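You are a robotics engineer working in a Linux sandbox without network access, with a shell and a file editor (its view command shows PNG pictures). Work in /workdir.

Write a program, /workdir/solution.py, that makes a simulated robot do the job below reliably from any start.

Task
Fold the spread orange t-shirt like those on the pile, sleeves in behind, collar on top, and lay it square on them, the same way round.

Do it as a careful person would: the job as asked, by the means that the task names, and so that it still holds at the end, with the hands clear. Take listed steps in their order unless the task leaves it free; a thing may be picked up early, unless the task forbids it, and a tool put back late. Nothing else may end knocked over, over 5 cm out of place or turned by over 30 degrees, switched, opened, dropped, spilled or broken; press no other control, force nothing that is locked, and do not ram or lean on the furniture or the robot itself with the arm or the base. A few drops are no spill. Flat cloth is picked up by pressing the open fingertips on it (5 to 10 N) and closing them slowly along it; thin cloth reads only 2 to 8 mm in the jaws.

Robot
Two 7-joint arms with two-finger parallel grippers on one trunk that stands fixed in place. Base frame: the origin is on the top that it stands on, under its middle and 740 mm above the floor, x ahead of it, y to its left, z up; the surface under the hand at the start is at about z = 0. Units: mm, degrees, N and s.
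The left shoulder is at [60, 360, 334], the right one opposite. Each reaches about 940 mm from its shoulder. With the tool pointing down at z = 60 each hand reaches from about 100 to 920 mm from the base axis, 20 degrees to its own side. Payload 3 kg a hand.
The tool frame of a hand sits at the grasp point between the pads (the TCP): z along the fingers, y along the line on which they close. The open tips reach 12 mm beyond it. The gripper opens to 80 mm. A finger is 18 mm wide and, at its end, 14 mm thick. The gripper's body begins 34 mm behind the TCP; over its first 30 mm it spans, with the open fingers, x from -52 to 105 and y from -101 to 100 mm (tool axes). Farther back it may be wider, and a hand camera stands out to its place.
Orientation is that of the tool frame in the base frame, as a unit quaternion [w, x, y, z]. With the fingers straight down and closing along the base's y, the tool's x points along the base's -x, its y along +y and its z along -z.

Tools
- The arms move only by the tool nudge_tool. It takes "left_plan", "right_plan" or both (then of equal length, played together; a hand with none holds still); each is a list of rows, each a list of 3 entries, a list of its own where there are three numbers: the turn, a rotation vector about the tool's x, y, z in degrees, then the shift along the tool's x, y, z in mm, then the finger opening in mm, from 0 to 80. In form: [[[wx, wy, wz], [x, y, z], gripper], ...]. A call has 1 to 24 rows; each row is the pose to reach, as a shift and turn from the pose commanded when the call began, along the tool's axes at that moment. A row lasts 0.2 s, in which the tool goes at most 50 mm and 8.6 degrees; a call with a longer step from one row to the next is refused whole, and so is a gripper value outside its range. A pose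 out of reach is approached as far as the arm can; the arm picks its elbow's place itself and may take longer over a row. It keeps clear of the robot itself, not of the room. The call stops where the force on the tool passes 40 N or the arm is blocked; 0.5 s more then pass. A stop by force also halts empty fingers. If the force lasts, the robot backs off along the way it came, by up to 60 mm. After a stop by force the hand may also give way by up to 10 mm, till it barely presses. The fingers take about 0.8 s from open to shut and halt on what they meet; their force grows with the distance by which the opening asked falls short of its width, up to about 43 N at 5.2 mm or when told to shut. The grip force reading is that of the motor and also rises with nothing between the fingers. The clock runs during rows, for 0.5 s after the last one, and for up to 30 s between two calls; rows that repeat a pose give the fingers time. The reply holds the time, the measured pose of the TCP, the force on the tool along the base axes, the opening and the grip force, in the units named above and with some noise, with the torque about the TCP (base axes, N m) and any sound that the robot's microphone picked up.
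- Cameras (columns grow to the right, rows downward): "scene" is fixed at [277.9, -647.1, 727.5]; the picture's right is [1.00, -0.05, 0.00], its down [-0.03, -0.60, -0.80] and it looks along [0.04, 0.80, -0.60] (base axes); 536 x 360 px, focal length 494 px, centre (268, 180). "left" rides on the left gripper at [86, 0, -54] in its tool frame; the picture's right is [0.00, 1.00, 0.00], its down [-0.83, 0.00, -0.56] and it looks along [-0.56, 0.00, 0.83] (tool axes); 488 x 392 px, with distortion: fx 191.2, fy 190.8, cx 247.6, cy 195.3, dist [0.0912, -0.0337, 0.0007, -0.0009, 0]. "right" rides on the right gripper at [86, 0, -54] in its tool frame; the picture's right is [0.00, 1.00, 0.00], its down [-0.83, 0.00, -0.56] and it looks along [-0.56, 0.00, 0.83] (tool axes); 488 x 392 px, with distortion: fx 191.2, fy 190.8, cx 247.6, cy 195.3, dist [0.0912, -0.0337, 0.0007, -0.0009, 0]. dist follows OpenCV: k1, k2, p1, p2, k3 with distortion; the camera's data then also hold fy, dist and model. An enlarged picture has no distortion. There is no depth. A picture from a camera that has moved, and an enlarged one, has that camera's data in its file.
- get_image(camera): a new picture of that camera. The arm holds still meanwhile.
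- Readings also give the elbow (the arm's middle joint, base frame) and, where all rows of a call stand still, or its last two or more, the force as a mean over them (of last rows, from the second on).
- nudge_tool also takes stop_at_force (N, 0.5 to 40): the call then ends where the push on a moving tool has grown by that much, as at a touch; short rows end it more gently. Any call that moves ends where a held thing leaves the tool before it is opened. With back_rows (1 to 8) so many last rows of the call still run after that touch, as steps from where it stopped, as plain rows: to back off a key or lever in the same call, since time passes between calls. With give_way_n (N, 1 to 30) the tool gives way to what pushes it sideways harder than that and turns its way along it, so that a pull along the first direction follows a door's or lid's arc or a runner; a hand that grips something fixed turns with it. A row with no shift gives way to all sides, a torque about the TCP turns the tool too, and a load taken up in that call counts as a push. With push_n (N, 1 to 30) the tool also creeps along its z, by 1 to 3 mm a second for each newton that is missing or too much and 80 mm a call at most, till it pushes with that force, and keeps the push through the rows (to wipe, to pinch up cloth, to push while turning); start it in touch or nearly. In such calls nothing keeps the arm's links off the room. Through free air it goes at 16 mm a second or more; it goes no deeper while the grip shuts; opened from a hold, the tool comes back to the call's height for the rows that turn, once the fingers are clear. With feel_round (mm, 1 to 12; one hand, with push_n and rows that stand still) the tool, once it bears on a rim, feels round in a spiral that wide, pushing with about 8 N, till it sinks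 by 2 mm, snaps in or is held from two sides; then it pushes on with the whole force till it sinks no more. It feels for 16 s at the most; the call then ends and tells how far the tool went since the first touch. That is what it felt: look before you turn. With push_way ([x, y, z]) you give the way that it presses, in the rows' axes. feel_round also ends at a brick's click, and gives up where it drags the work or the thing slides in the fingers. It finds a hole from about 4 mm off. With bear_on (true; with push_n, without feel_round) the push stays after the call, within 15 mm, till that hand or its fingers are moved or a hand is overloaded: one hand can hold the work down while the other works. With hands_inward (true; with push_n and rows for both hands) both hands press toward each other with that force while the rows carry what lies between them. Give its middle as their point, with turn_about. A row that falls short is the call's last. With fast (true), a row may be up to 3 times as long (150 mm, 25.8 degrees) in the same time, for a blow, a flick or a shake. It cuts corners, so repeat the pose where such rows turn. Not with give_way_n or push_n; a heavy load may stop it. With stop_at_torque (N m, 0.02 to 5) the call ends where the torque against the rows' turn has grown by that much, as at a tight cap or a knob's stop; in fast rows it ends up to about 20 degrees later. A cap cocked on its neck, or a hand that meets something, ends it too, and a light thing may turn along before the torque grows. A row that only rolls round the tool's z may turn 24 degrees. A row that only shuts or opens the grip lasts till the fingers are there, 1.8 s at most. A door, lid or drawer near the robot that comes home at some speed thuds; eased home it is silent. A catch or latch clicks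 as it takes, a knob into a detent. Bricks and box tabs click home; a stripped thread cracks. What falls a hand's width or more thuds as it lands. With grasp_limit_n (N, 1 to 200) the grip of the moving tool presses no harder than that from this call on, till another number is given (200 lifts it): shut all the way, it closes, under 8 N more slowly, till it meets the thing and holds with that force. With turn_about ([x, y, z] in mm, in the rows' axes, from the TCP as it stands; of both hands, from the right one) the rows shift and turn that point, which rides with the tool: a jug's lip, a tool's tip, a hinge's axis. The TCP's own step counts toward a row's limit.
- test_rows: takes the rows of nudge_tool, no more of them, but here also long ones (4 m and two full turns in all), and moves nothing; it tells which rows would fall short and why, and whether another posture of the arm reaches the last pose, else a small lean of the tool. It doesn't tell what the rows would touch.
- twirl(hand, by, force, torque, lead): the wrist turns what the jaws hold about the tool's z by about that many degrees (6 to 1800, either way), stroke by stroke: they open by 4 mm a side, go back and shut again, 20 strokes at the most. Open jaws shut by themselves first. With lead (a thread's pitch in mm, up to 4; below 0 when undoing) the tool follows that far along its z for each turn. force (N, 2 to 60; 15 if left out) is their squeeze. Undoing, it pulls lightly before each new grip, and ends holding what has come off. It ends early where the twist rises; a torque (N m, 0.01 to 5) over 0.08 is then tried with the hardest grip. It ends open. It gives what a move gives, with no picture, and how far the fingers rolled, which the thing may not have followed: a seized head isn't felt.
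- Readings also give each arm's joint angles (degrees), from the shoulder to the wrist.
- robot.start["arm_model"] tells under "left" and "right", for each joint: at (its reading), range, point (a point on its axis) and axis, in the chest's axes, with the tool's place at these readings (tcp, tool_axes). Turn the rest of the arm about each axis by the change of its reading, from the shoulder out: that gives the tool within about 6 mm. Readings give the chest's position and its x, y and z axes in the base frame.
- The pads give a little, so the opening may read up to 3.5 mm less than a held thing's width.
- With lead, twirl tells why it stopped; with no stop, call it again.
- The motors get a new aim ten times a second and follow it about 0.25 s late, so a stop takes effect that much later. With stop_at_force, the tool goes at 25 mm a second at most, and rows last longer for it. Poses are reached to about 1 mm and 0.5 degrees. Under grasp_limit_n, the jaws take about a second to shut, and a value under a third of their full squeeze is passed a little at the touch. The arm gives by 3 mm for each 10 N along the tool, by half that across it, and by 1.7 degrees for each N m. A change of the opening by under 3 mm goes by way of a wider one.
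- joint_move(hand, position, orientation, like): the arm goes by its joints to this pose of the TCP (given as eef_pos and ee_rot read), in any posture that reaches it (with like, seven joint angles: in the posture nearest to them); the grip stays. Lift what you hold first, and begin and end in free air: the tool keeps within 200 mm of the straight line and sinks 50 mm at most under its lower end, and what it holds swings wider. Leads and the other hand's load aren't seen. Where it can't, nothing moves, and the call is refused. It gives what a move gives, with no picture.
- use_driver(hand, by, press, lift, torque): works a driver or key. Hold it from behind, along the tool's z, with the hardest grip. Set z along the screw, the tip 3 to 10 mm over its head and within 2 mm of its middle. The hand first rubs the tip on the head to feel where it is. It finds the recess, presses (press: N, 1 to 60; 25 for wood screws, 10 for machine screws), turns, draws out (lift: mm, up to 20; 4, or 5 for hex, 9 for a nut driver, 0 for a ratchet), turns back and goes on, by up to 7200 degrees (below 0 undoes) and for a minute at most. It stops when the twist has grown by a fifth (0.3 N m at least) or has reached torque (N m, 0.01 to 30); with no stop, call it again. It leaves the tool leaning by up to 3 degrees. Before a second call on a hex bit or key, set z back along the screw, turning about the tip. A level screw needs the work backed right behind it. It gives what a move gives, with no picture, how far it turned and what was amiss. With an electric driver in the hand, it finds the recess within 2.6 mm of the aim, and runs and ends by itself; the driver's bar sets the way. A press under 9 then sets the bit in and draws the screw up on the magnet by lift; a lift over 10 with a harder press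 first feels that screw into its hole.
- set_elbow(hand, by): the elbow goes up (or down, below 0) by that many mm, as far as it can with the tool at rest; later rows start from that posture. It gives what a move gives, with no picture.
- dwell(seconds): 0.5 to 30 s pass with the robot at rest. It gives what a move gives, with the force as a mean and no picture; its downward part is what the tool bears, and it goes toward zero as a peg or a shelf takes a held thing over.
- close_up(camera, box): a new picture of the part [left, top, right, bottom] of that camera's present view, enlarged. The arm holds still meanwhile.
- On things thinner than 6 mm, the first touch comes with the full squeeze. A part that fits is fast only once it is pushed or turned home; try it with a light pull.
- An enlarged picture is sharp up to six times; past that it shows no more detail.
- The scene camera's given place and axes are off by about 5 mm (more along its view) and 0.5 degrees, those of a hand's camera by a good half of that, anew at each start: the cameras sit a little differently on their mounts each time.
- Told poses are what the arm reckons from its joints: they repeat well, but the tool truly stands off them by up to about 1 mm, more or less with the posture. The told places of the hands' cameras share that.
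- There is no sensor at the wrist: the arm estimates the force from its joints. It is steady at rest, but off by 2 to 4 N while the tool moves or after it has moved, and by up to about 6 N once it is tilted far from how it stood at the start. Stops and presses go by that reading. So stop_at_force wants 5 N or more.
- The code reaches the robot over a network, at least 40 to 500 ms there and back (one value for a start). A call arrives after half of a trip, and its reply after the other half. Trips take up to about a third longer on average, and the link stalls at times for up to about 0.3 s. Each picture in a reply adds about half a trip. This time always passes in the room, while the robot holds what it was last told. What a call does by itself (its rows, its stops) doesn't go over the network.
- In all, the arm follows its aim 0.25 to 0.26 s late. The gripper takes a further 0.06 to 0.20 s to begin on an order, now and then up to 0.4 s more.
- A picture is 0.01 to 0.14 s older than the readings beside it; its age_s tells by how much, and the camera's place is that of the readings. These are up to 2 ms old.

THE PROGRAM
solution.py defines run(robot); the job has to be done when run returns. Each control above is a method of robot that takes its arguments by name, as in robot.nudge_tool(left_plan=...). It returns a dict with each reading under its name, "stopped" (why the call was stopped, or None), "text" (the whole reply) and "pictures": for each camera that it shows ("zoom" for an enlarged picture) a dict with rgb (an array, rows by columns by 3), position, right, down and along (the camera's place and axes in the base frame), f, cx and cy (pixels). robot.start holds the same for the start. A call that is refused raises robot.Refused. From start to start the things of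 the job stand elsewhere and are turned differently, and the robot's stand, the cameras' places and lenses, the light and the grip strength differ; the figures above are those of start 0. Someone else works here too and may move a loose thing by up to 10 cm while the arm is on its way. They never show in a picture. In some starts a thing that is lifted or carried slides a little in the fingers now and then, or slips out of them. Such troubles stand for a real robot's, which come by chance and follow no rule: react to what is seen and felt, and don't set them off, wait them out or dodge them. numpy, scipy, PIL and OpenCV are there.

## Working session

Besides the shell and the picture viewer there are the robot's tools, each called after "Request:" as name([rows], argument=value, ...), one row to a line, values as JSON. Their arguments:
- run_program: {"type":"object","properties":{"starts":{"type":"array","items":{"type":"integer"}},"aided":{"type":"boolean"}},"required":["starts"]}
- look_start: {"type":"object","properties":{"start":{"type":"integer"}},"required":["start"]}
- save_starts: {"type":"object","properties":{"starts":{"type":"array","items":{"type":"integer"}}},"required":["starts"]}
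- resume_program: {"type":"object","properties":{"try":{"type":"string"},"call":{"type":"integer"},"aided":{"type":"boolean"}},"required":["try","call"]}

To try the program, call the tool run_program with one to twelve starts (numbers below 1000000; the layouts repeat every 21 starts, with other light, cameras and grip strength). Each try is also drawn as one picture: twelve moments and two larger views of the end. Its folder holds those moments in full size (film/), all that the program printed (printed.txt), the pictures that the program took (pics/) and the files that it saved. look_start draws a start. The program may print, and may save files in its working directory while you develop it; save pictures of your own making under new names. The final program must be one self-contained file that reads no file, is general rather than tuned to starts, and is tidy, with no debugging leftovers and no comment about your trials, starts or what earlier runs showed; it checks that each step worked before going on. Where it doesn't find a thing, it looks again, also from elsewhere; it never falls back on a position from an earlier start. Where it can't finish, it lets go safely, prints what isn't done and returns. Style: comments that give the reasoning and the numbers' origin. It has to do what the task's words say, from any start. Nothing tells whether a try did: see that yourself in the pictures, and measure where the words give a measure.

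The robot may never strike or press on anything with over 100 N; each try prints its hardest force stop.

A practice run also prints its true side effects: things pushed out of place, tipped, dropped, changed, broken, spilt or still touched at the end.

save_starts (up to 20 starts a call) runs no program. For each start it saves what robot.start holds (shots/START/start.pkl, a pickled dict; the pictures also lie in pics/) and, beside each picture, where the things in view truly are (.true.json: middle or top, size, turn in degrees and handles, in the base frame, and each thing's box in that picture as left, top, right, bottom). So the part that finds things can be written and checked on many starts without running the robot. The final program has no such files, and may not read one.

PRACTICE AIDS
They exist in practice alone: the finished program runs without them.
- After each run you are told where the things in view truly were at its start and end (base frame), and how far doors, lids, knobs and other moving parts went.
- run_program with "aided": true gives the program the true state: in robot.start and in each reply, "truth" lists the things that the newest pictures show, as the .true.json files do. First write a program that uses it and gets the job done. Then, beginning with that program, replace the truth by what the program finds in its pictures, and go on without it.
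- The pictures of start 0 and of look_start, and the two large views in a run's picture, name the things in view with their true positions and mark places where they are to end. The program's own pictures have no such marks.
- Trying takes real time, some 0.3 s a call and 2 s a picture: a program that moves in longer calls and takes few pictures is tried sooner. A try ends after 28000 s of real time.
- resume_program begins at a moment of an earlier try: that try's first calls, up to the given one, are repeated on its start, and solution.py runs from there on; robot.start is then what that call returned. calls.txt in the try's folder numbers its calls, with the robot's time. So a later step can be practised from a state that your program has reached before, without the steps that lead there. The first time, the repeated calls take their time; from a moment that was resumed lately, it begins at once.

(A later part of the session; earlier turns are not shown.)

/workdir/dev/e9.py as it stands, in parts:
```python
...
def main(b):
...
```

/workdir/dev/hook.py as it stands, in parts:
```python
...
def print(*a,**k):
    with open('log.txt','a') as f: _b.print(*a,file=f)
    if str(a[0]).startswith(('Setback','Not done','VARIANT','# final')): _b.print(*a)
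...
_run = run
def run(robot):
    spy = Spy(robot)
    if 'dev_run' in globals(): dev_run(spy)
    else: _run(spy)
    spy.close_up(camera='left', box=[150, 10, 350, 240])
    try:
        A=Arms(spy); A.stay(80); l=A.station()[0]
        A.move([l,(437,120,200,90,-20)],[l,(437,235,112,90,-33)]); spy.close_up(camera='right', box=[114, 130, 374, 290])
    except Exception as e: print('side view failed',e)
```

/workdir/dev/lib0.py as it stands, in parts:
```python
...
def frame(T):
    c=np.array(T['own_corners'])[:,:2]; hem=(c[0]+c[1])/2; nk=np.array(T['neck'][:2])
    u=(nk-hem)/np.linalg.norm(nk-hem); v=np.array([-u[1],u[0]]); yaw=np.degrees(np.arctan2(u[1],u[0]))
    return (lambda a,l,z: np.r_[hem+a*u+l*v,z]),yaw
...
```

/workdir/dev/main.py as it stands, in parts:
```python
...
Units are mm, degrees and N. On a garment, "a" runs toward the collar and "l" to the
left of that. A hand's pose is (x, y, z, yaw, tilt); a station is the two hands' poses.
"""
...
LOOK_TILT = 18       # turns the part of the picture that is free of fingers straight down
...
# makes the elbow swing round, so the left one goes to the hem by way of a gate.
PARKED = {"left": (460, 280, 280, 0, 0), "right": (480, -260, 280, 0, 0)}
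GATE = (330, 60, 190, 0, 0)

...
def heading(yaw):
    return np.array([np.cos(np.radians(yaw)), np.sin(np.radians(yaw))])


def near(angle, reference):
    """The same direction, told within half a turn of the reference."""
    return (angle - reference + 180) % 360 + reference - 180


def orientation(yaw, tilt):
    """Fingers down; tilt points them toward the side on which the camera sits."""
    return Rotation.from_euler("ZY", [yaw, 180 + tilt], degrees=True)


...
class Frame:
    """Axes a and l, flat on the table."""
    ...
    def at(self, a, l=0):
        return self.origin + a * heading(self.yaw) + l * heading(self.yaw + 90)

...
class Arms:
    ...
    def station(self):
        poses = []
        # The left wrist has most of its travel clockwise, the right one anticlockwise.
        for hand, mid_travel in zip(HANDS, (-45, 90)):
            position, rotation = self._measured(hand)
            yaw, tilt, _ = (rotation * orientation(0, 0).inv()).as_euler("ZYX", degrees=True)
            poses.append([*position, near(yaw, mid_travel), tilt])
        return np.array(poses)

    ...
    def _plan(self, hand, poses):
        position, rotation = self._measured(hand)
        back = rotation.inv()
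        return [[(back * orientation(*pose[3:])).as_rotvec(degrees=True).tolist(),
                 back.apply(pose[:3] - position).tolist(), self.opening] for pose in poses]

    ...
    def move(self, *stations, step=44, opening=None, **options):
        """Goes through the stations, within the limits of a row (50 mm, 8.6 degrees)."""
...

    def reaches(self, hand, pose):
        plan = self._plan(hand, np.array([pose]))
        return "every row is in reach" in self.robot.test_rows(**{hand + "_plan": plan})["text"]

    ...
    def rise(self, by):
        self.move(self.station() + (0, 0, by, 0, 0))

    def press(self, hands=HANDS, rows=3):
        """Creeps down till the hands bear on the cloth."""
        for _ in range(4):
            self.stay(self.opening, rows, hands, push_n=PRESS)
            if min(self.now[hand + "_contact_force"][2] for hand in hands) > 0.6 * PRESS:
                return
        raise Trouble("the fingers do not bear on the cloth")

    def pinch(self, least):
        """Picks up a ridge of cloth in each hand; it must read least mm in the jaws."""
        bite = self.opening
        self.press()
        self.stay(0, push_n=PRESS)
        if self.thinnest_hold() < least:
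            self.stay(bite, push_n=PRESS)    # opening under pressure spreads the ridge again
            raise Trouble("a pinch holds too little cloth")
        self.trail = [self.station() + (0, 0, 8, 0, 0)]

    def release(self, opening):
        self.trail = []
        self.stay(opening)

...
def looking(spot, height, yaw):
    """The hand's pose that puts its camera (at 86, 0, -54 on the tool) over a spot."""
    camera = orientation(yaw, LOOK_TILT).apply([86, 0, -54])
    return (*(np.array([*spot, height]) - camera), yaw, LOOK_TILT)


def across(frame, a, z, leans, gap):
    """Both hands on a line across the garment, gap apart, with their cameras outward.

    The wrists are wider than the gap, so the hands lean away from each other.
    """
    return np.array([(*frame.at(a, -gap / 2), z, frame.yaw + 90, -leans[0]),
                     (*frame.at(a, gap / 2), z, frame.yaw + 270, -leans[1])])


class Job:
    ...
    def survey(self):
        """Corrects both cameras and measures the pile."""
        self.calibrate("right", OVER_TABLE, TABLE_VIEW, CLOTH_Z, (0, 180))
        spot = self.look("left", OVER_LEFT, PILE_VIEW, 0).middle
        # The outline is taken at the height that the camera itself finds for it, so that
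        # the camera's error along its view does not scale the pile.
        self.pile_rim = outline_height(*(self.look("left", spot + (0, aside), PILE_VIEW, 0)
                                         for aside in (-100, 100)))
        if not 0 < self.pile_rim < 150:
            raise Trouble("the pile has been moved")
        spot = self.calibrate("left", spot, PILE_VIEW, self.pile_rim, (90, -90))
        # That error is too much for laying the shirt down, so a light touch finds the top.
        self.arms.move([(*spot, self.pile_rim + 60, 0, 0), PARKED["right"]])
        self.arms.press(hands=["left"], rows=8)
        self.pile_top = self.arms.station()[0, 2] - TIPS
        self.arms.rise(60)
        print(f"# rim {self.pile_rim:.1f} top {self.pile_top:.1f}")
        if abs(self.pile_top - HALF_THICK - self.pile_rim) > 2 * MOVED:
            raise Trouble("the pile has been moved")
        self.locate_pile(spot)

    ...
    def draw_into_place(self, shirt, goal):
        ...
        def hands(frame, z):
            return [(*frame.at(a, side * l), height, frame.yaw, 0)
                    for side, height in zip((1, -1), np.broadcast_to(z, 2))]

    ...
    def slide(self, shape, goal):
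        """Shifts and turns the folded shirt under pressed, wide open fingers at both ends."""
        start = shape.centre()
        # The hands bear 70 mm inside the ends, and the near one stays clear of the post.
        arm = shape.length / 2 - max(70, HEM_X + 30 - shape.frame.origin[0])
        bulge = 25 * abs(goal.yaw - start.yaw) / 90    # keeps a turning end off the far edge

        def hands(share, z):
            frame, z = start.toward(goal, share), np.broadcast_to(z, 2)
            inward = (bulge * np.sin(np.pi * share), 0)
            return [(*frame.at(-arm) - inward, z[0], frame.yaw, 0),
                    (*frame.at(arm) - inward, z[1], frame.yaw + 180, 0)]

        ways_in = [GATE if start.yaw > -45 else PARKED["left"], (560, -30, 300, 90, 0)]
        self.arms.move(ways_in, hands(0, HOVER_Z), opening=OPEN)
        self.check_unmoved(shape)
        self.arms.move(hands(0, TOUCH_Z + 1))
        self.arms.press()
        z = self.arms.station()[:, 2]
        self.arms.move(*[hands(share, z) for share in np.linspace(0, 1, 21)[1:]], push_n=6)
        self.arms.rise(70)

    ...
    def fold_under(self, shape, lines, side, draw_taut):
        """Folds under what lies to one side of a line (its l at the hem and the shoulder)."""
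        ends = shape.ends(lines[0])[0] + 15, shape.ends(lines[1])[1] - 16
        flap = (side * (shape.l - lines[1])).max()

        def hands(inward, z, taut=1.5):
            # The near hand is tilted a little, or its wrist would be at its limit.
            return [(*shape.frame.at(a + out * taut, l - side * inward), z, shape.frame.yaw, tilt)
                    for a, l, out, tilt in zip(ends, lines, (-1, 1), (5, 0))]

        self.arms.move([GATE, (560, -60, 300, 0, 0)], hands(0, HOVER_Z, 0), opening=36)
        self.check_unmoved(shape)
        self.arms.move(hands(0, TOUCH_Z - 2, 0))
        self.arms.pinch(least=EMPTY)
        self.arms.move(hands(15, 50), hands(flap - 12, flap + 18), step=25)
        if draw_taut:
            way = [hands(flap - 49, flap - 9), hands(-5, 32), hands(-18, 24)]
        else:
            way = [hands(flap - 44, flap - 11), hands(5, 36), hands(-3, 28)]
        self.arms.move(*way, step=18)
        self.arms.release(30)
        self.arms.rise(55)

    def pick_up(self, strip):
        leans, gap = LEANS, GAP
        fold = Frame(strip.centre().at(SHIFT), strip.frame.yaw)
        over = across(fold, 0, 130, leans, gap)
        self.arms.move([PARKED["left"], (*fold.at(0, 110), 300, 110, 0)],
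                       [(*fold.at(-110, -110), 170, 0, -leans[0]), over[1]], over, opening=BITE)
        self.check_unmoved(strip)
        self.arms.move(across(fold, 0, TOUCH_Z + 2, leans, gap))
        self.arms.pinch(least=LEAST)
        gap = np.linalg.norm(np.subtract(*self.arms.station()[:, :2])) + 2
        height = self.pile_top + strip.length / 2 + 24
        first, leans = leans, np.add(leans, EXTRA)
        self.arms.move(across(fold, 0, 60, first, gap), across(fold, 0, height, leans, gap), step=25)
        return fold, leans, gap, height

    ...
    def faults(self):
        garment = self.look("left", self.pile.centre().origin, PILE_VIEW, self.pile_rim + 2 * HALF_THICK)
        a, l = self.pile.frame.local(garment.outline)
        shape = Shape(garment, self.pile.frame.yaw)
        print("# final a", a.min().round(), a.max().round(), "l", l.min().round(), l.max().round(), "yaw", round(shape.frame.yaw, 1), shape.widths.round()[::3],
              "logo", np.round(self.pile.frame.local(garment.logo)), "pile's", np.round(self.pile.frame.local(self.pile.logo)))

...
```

View /workdir/dev/m.png

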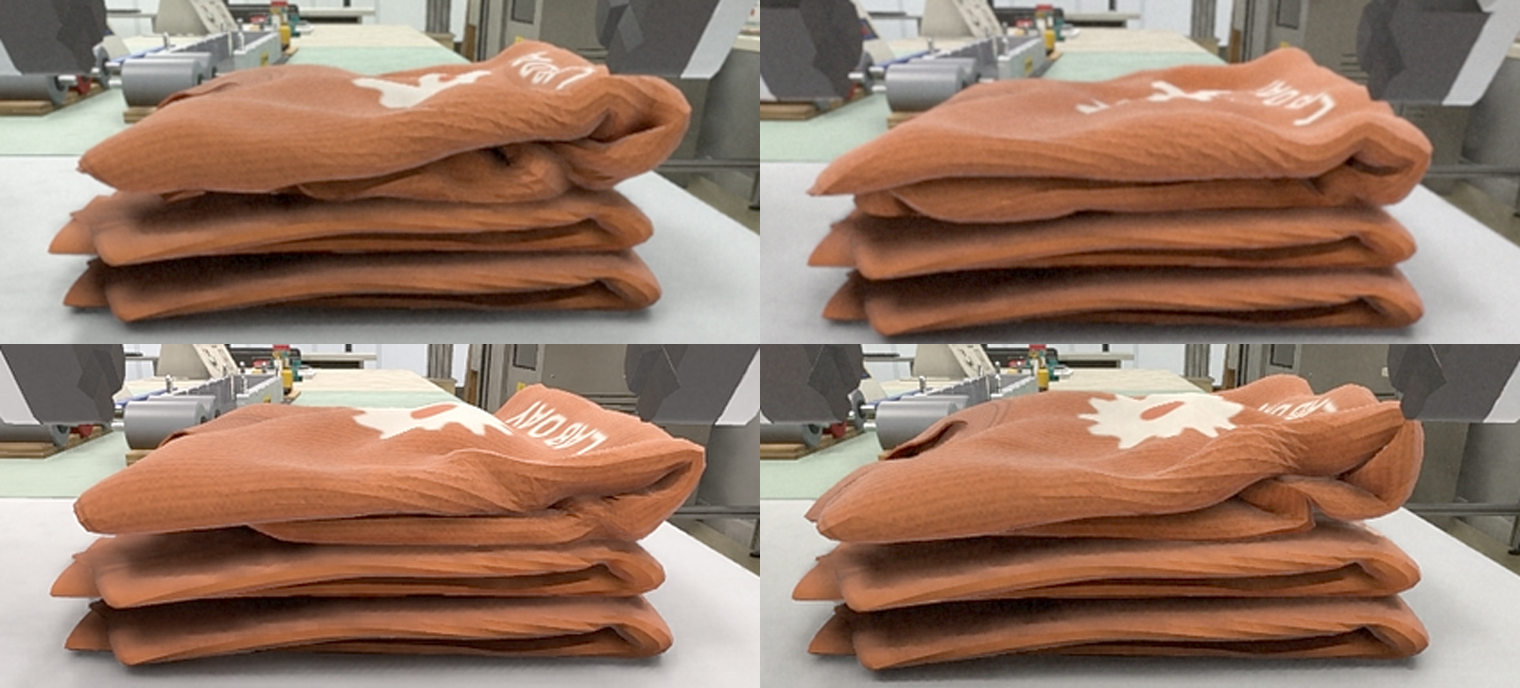

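```bash
cd /workdir; python3 - <<'E'
s=open('dev/main.py').read()
def rep(a,b):
    global s
    assert s.count(a)>=1,a
    s=s.replace(a,b)
rep('''def orientation(yaw, tilt):
    """Fingers down; tilt points them toward the side on which the camera sits."""
    return Rotation.from_euler("ZY", [yaw, 180 + tilt], degrees=True)
''','''def orientation(yaw, tilt, roll):
    """Fingers down; tilt points them toward the camera's side, roll at right angles to that."""
    return Rotation.from_euler("ZXY", [yaw, roll, 180 + tilt], degrees=True)


def pose(spot, z, yaw=0, tilt=0, roll=0):
    return (*spot, z, yaw, tilt, roll)
''')
rep('''A hand's pose is (x, y, z, yaw, tilt); a station is the two hands' poses.''','''A hand's pose is (x, y, z, yaw, tilt, roll); a station is both hands' poses.''')
rep('''PARKED = {"left": (460, 280, 280, 0, 0), "right": (480, -260, 280, 0, 0)}
GATE = (330, 60, 190, 0, 0)''','''PARKED = {"left": (460, 280, 280, 0, 0, 0), "right": (480, -260, 280, 0, 0, 0)}
GATE = (330, 60, 190, 0, 0, 0)''')
rep('''            yaw, tilt, _ = (rotation * orientation(0, 0).inv()).as_euler("ZYX", degrees=True)
            poses.append([*position, near(yaw, mid_travel), tilt])''','''            yaw, roll, tilt = (rotation * orientation(0, 0, 0).inv()).as_euler("ZXY", degrees=True)
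            poses.append([*position, near(yaw, mid_travel), tilt, roll])''')
rep('''        return [[(back * orientation(*pose[3:])).as_rotvec(degrees=True).tolist(),
                 back.apply(pose[:3] - position).tolist(), self.opening] for pose in poses]''','''        return [[(back * orientation(*row[3:])).as_rotvec(degrees=True).tolist(),
                 back.apply(row[:3] - position).tolist(), self.opening] for row in poses]''')
rep('''    def reaches(self, hand, pose):
        plan = self._plan(hand, np.array([pose]))''','''    def reaches(self, hand, target):
        plan = self._plan(hand, np.array([target]))''')
rep('(0, 0, by, 0, 0)','(0, 0, by, 0, 0, 0)')
rep('(0, 0, 8, 0, 0)','(0, 0, 8, 0, 0, 0)')
rep('''    camera = orientation(yaw, LOOK_TILT).apply([86, 0, -54])
    return (*(np.array([*spot, height]) - camera), yaw, LOOK_TILT)''','''    camera = orientation(yaw, LOOK_TILT, 0).apply([86, 0, -54])
    return pose(spot - camera[:2], height - camera[2], yaw, LOOK_TILT)''')
rep('def across(frame, a, z, leans, gap):','def across(frame, a, z, leans, gap, pitch=0):')
rep('''    return np.array([(*frame.at(a, -gap / 2), z, frame.yaw + 90, -leans[0]),
                     (*frame.at(a, gap / 2), z, frame.yaw + 270, -leans[1])])''','''    return np.array([pose(frame.at(a, -gap / 2), z, frame.yaw + 90, -leans[0], -pitch),
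                     pose(frame.at(a, gap / 2), z, frame.yaw + 270, -leans[1], pitch)])''')
rep('[(*spot, self.pile_rim + 60, 0, 0), PARKED["right"]]','[pose(spot, self.pile_rim + 60), PARKED["right"]]')
rep('[(*frame.at(a, side * l), height, frame.yaw, 0)','[pose(frame.at(a, side * l), height, frame.yaw)')
rep('''            return [(*frame.at(-arm) - inward, z[0], frame.yaw, 0),
                    (*frame.at(arm) - inward, z[1], frame.yaw + 180, 0)]''','''            return [pose(frame.at(-arm) - inward, z[0], frame.yaw),
                    pose(frame.at(arm) - inward, z[1], frame.yaw + 180)]''')
rep('(560, -30, 300, 90, 0)','pose((560, -30), 300, 90)')
rep('[(*shape.frame.at(a + out * taut, l - side * inward), z, shape.frame.yaw, tilt)','[pose(shape.frame.at(a + out * taut, l - side * inward), z, shape.frame.yaw, tilt)')
rep('(560, -60, 300, 0, 0)','pose((560, -60), 300)')
rep('(*fold.at(0, 110), 300, 110, 0)','pose(fold.at(0, 110), 300, 110)')
rep('(*fold.at(-110, -110), 170, 0, -leans[0])','pose(fold.at(-110, -110), 170, 0, -leans[0])')
open('dev/main.py','w').write(s)
E
grep -h "# pile:" runs/019_start331/log.txt runs/019_start332/log.txt runs/019_start337/log.txt; grep -n "get_image" runs/019_start33{1,2,7}/calls.txt | awk -F: '{a[$1]=a[$1]" "$2} END{for(k in a)print k,a[k]}'
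cat > dev/lay2.py <<'E'
import types
def report(job,tag):
    A=job.arms; r=job.robot
    print('##',tag); job.faults()
    r.close_up(camera='left', box=[150, 10, 350, 240]); l=A.station()[0]
    A.move([l,pose((437,120),200,90,-20)],[l,pose((437,235),112,90,-33)]); z=r.close_up(camera='right', box=[114, 180, 374, 262])
    t=[t for t in z['truth'] if 'own_corners' in t][0]; _b.print(tag,*[t[q] for q in ('centre', 'top_z', 'own_corners', 'neck')])
    A.move([l,pose((437,120),200,90,-20)],[l,PARKED['right']])
def setup(robot):
    job=Job(robot); A=job.arms; A.opening=0; A.trail=[A.station()]
    st=A.station(); yaw=st[0,3]-90; mid=st[:,:2].mean(0)
    fr=Frame(np.array([438.3,447.6])-117.5*heading(-179.3),-179.3)
    job.pile=types.SimpleNamespace(frame=fr,length=235,logo=fr.at(67,8),centre=lambda:Frame(fr.at(117.5),fr.yaw))
    job.pile_top=37.5; job.pile_rim=29
    return job,A,fr,(round(-st[0,4]),round(-st[1,4])),np.linalg.norm(st[0,:2]-st[1,:2]),st[0,2]
def lean_for(A,fr,a,z,gap,first):
    for lean in range(first,60,2):
        if A.reaches('right',across(fr,a,z,(0,lean),gap)[1]): return lean
E
cat > dev/x.py <<'E'
def dev_run(robot):
    job,A,fr,leans,gap,h=setup(robot); top=job.pile_top
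    last=(leans[0],lean_for(A,fr,22,top+33,gap,leans[1]))
    A.move(across(fr,262,h,leans,gap,18),step=12)
    A.move(across(fr,255,h-45,leans,gap,18),across(fr,150,top+150,leans,gap,15),across(fr,75,top+45,last,gap,3),across(fr,28,top+33,last,gap),step=14)
    A.release(50)
    A.move(across(fr,24,top+100,last,gap))
    report(job,'drag')
    # pat the fold with the left hand
    for l in (-65,0,65):
        A.move([pose(fr.at(22,l),top+85,0),PARKED['right']],[pose(fr.at(22,l),top+34,0),PARKED['right']],opening=30)
        A.press(hands=['left'],rows=4)
        A.move([pose(fr.at(22,l),top+85,0),PARKED['right']])
    report(job,'pat')
E
python3 - <<'E'
h=open('/workdir/dev/hook.py').read()
h=h.replace("    if 'dev_run' in globals(): dev_run(spy)\n    else: _run(spy)\n","    if 'dev_run' in globals(): return dev_run(spy)\n    _run(spy)\n").replace("A.move([l,(437,120,200,90,-20)],[l,(437,235,112,90,-33)]); spy.close_up(camera='right', box=[114, 130, 374, 290])","A.move([l,pose((437,120),200,90,-20)],[l,pose((437,235),112,90,-33)]); spy.close_up(camera='right', box=[114, 180, 374, 262])")
open('/workdir/dev/hook.py','w').write(h)
E
cat dev/main.py dev/hook.py dev/lay2.py dev/x.py > solution.py; python3 -c "import solution"
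```

```text
# pile: 234 x 205 mm, 38 high, middle [438.7 447.7], yaw -178.9
# pile: 234 x 205 mm, 38 high, middle [438.7 447.7], yaw -179.1
# pile: 235 x 205 mm, 37 high, middle [438.9 448.1], yaw -179.4
# pile: 234 x 205 mm, 37 high, middle [438.4 448.1], yaw -179.5
# pile: 236 x 206 mm, 39 high, middle [438.4 447.4], yaw -179.4
# pile: 236 x 206 mm, 39 high, middle [438.4 447.4], yaw -179.4
runs/019_start332/calls.txt  2 4 6 8 10 12 14 22 24 26 32 34 43 45 54 57 63 65 68 74 84
runs/019_start331/calls.txt  2 4 6 8 10 12 14 22 24 26 32 34 44 46 56 59 66 68 71 79 89
runs/019_start337/calls.txt  2 4 6 8 10 12 14 21 23 25 31 33 43 45 54 57 64 66 69 75 81
```

Request:
resume_program(try="019_start331", call=79, aided=true)

```text
start 331: the program ran to its end; ended at 199 s after 37 calls; force stops 0; side effects: none; picture: runs/020_start331/film.png
truly, at the start (base frame, mm): spread orange t-shirt middle [375.0, -5.0, 2.0], its own corners (two of the hem, then the upper outer ends) [[94.0, 142.0, 2.0], [141.0, -219.0, 3.0], [536.0, -260.0, 3.0], [465.0, 284.0, 3.0]], the middle of its top edge [597.0, 24.0, 2.0], 100% lying open; folded orange t-shirt middle [437.0, 446.0, 31.0], turned 91.0 degrees; folded orange t-shirt middle [440.0, 442.0, 10.0], turned 89.0 degrees
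truly, at the end (base frame, mm): spread orange t-shirt middle [453.0, 450.0, 53.0], its own corners (two of the hem, then the upper outer ends) [[322.0, 414.0, 48.0], [334.0, 474.0, 51.0], [420.0, 423.0, 58.0], [414.0, 482.0, 55.0]], the middle of its top edge [339.0, 452.0, 61.0], 28% lying open; folded orange t-shirt middle [441.0, 446.0, 31.0], turned 91.0 degrees; folded orange t-shirt middle [444.0, 443.0, 10.0], turned 89.0 degrees
# final a -13.0 233.0 l -110.0 106.0 yaw -180.0 [198. 196. 200. 209. 212. 214. 215. 215. 213.] logo [57. -1.] pile's [67.  8.]
drag [453.0, 450.0, 54.0] 74.0 [[322.0, 414.0, 48.0], [334.0, 474.0, 51.0], [420.0, 423.0, 58.0], [414.0, 482.0, 55.0]] [339.0, 452.0, 61.0]
# final a -15.0 233.0 l -111.0 106.0 yaw -179.7 [197. 198. 203. 210. 213. 214. 216. 215. 213.] logo [56. -2.] pile's [67.  8.]
pat [453.0, 450.0, 53.0] 73.0 [[322.0, 414.0, 48.0], [334.0, 474.0, 51.0], [420.0, 423.0, 58.0], [414.0, 482.0, 55.0]] [339.0, 452.0, 61.0]
```

Request:
resume_program(try="019_start337", call=75, aided=true)

```text
start 337: the program ran to its end; ended at 216 s after 30 calls; force stops 0; side effects: none; picture: runs/021_start337/film.png
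truly, at the start (base frame, mm): spread orange t-shirt middle [309.0, -90.0, 2.0], its own corners (two of the hem, then the upper outer ends) [[81.0, 130.0, 2.0], [24.0, -230.0, 3.0], [391.0, -381.0, 3.0], [477.0, 161.0, 3.0]], the middle of its top edge [530.0, -125.0, 2.0], 100% lying open; folded orange t-shirt middle [437.0, 446.0, 31.0], turned 91.0 degrees; folded orange t-shirt middle [440.0, 442.0, 10.0], turned 89.0 degrees
truly, at the end (base frame, mm): spread orange t-shirt middle [448.0, 448.0, 54.0], its own corners (two of the hem, then the upper outer ends) [[326.0, 430.0, 57.0], [318.0, 487.0, 54.0], [407.0, 428.0, 49.0], [408.0, 495.0, 55.0]], the middle of its top edge [334.0, 445.0, 63.0], 27% lying open; folded orange t-shirt middle [441.0, 446.0, 31.0], turned 91.0 degrees; folded orange t-shirt middle [444.0, 442.0, 10.0], turned 89.0 degrees
# final a -11.0 236.0 l -105.0 107.0 yaw -179.6 [190. 191. 193. 198. 202. 206. 209. 212. 211.] logo [60.  2.] pile's [67.  8.]
drag [448.0, 448.0, 54.0] 76.0 [[326.0, 430.0, 57.0], [318.0, 487.0, 54.0], [407.0, 428.0, 49.0], [408.0, 495.0, 55.0]] [334.0, 445.0, 63.0]
# final a -12.0 236.0 l -104.0 107.0 yaw -179.6 [190. 193. 195. 199. 202. 206. 210. 211. 211.] logo [60.  2.] pile's [67.  8.]
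pat [448.0, 448.0, 54.0] 76.0 [[326.0, 430.0, 57.0], [318.0, 487.0, 54.0], [407.0, 428.0, 49.0], [408.0, 495.0, 55.0]] [334.0, 445.0, 63.0]
```

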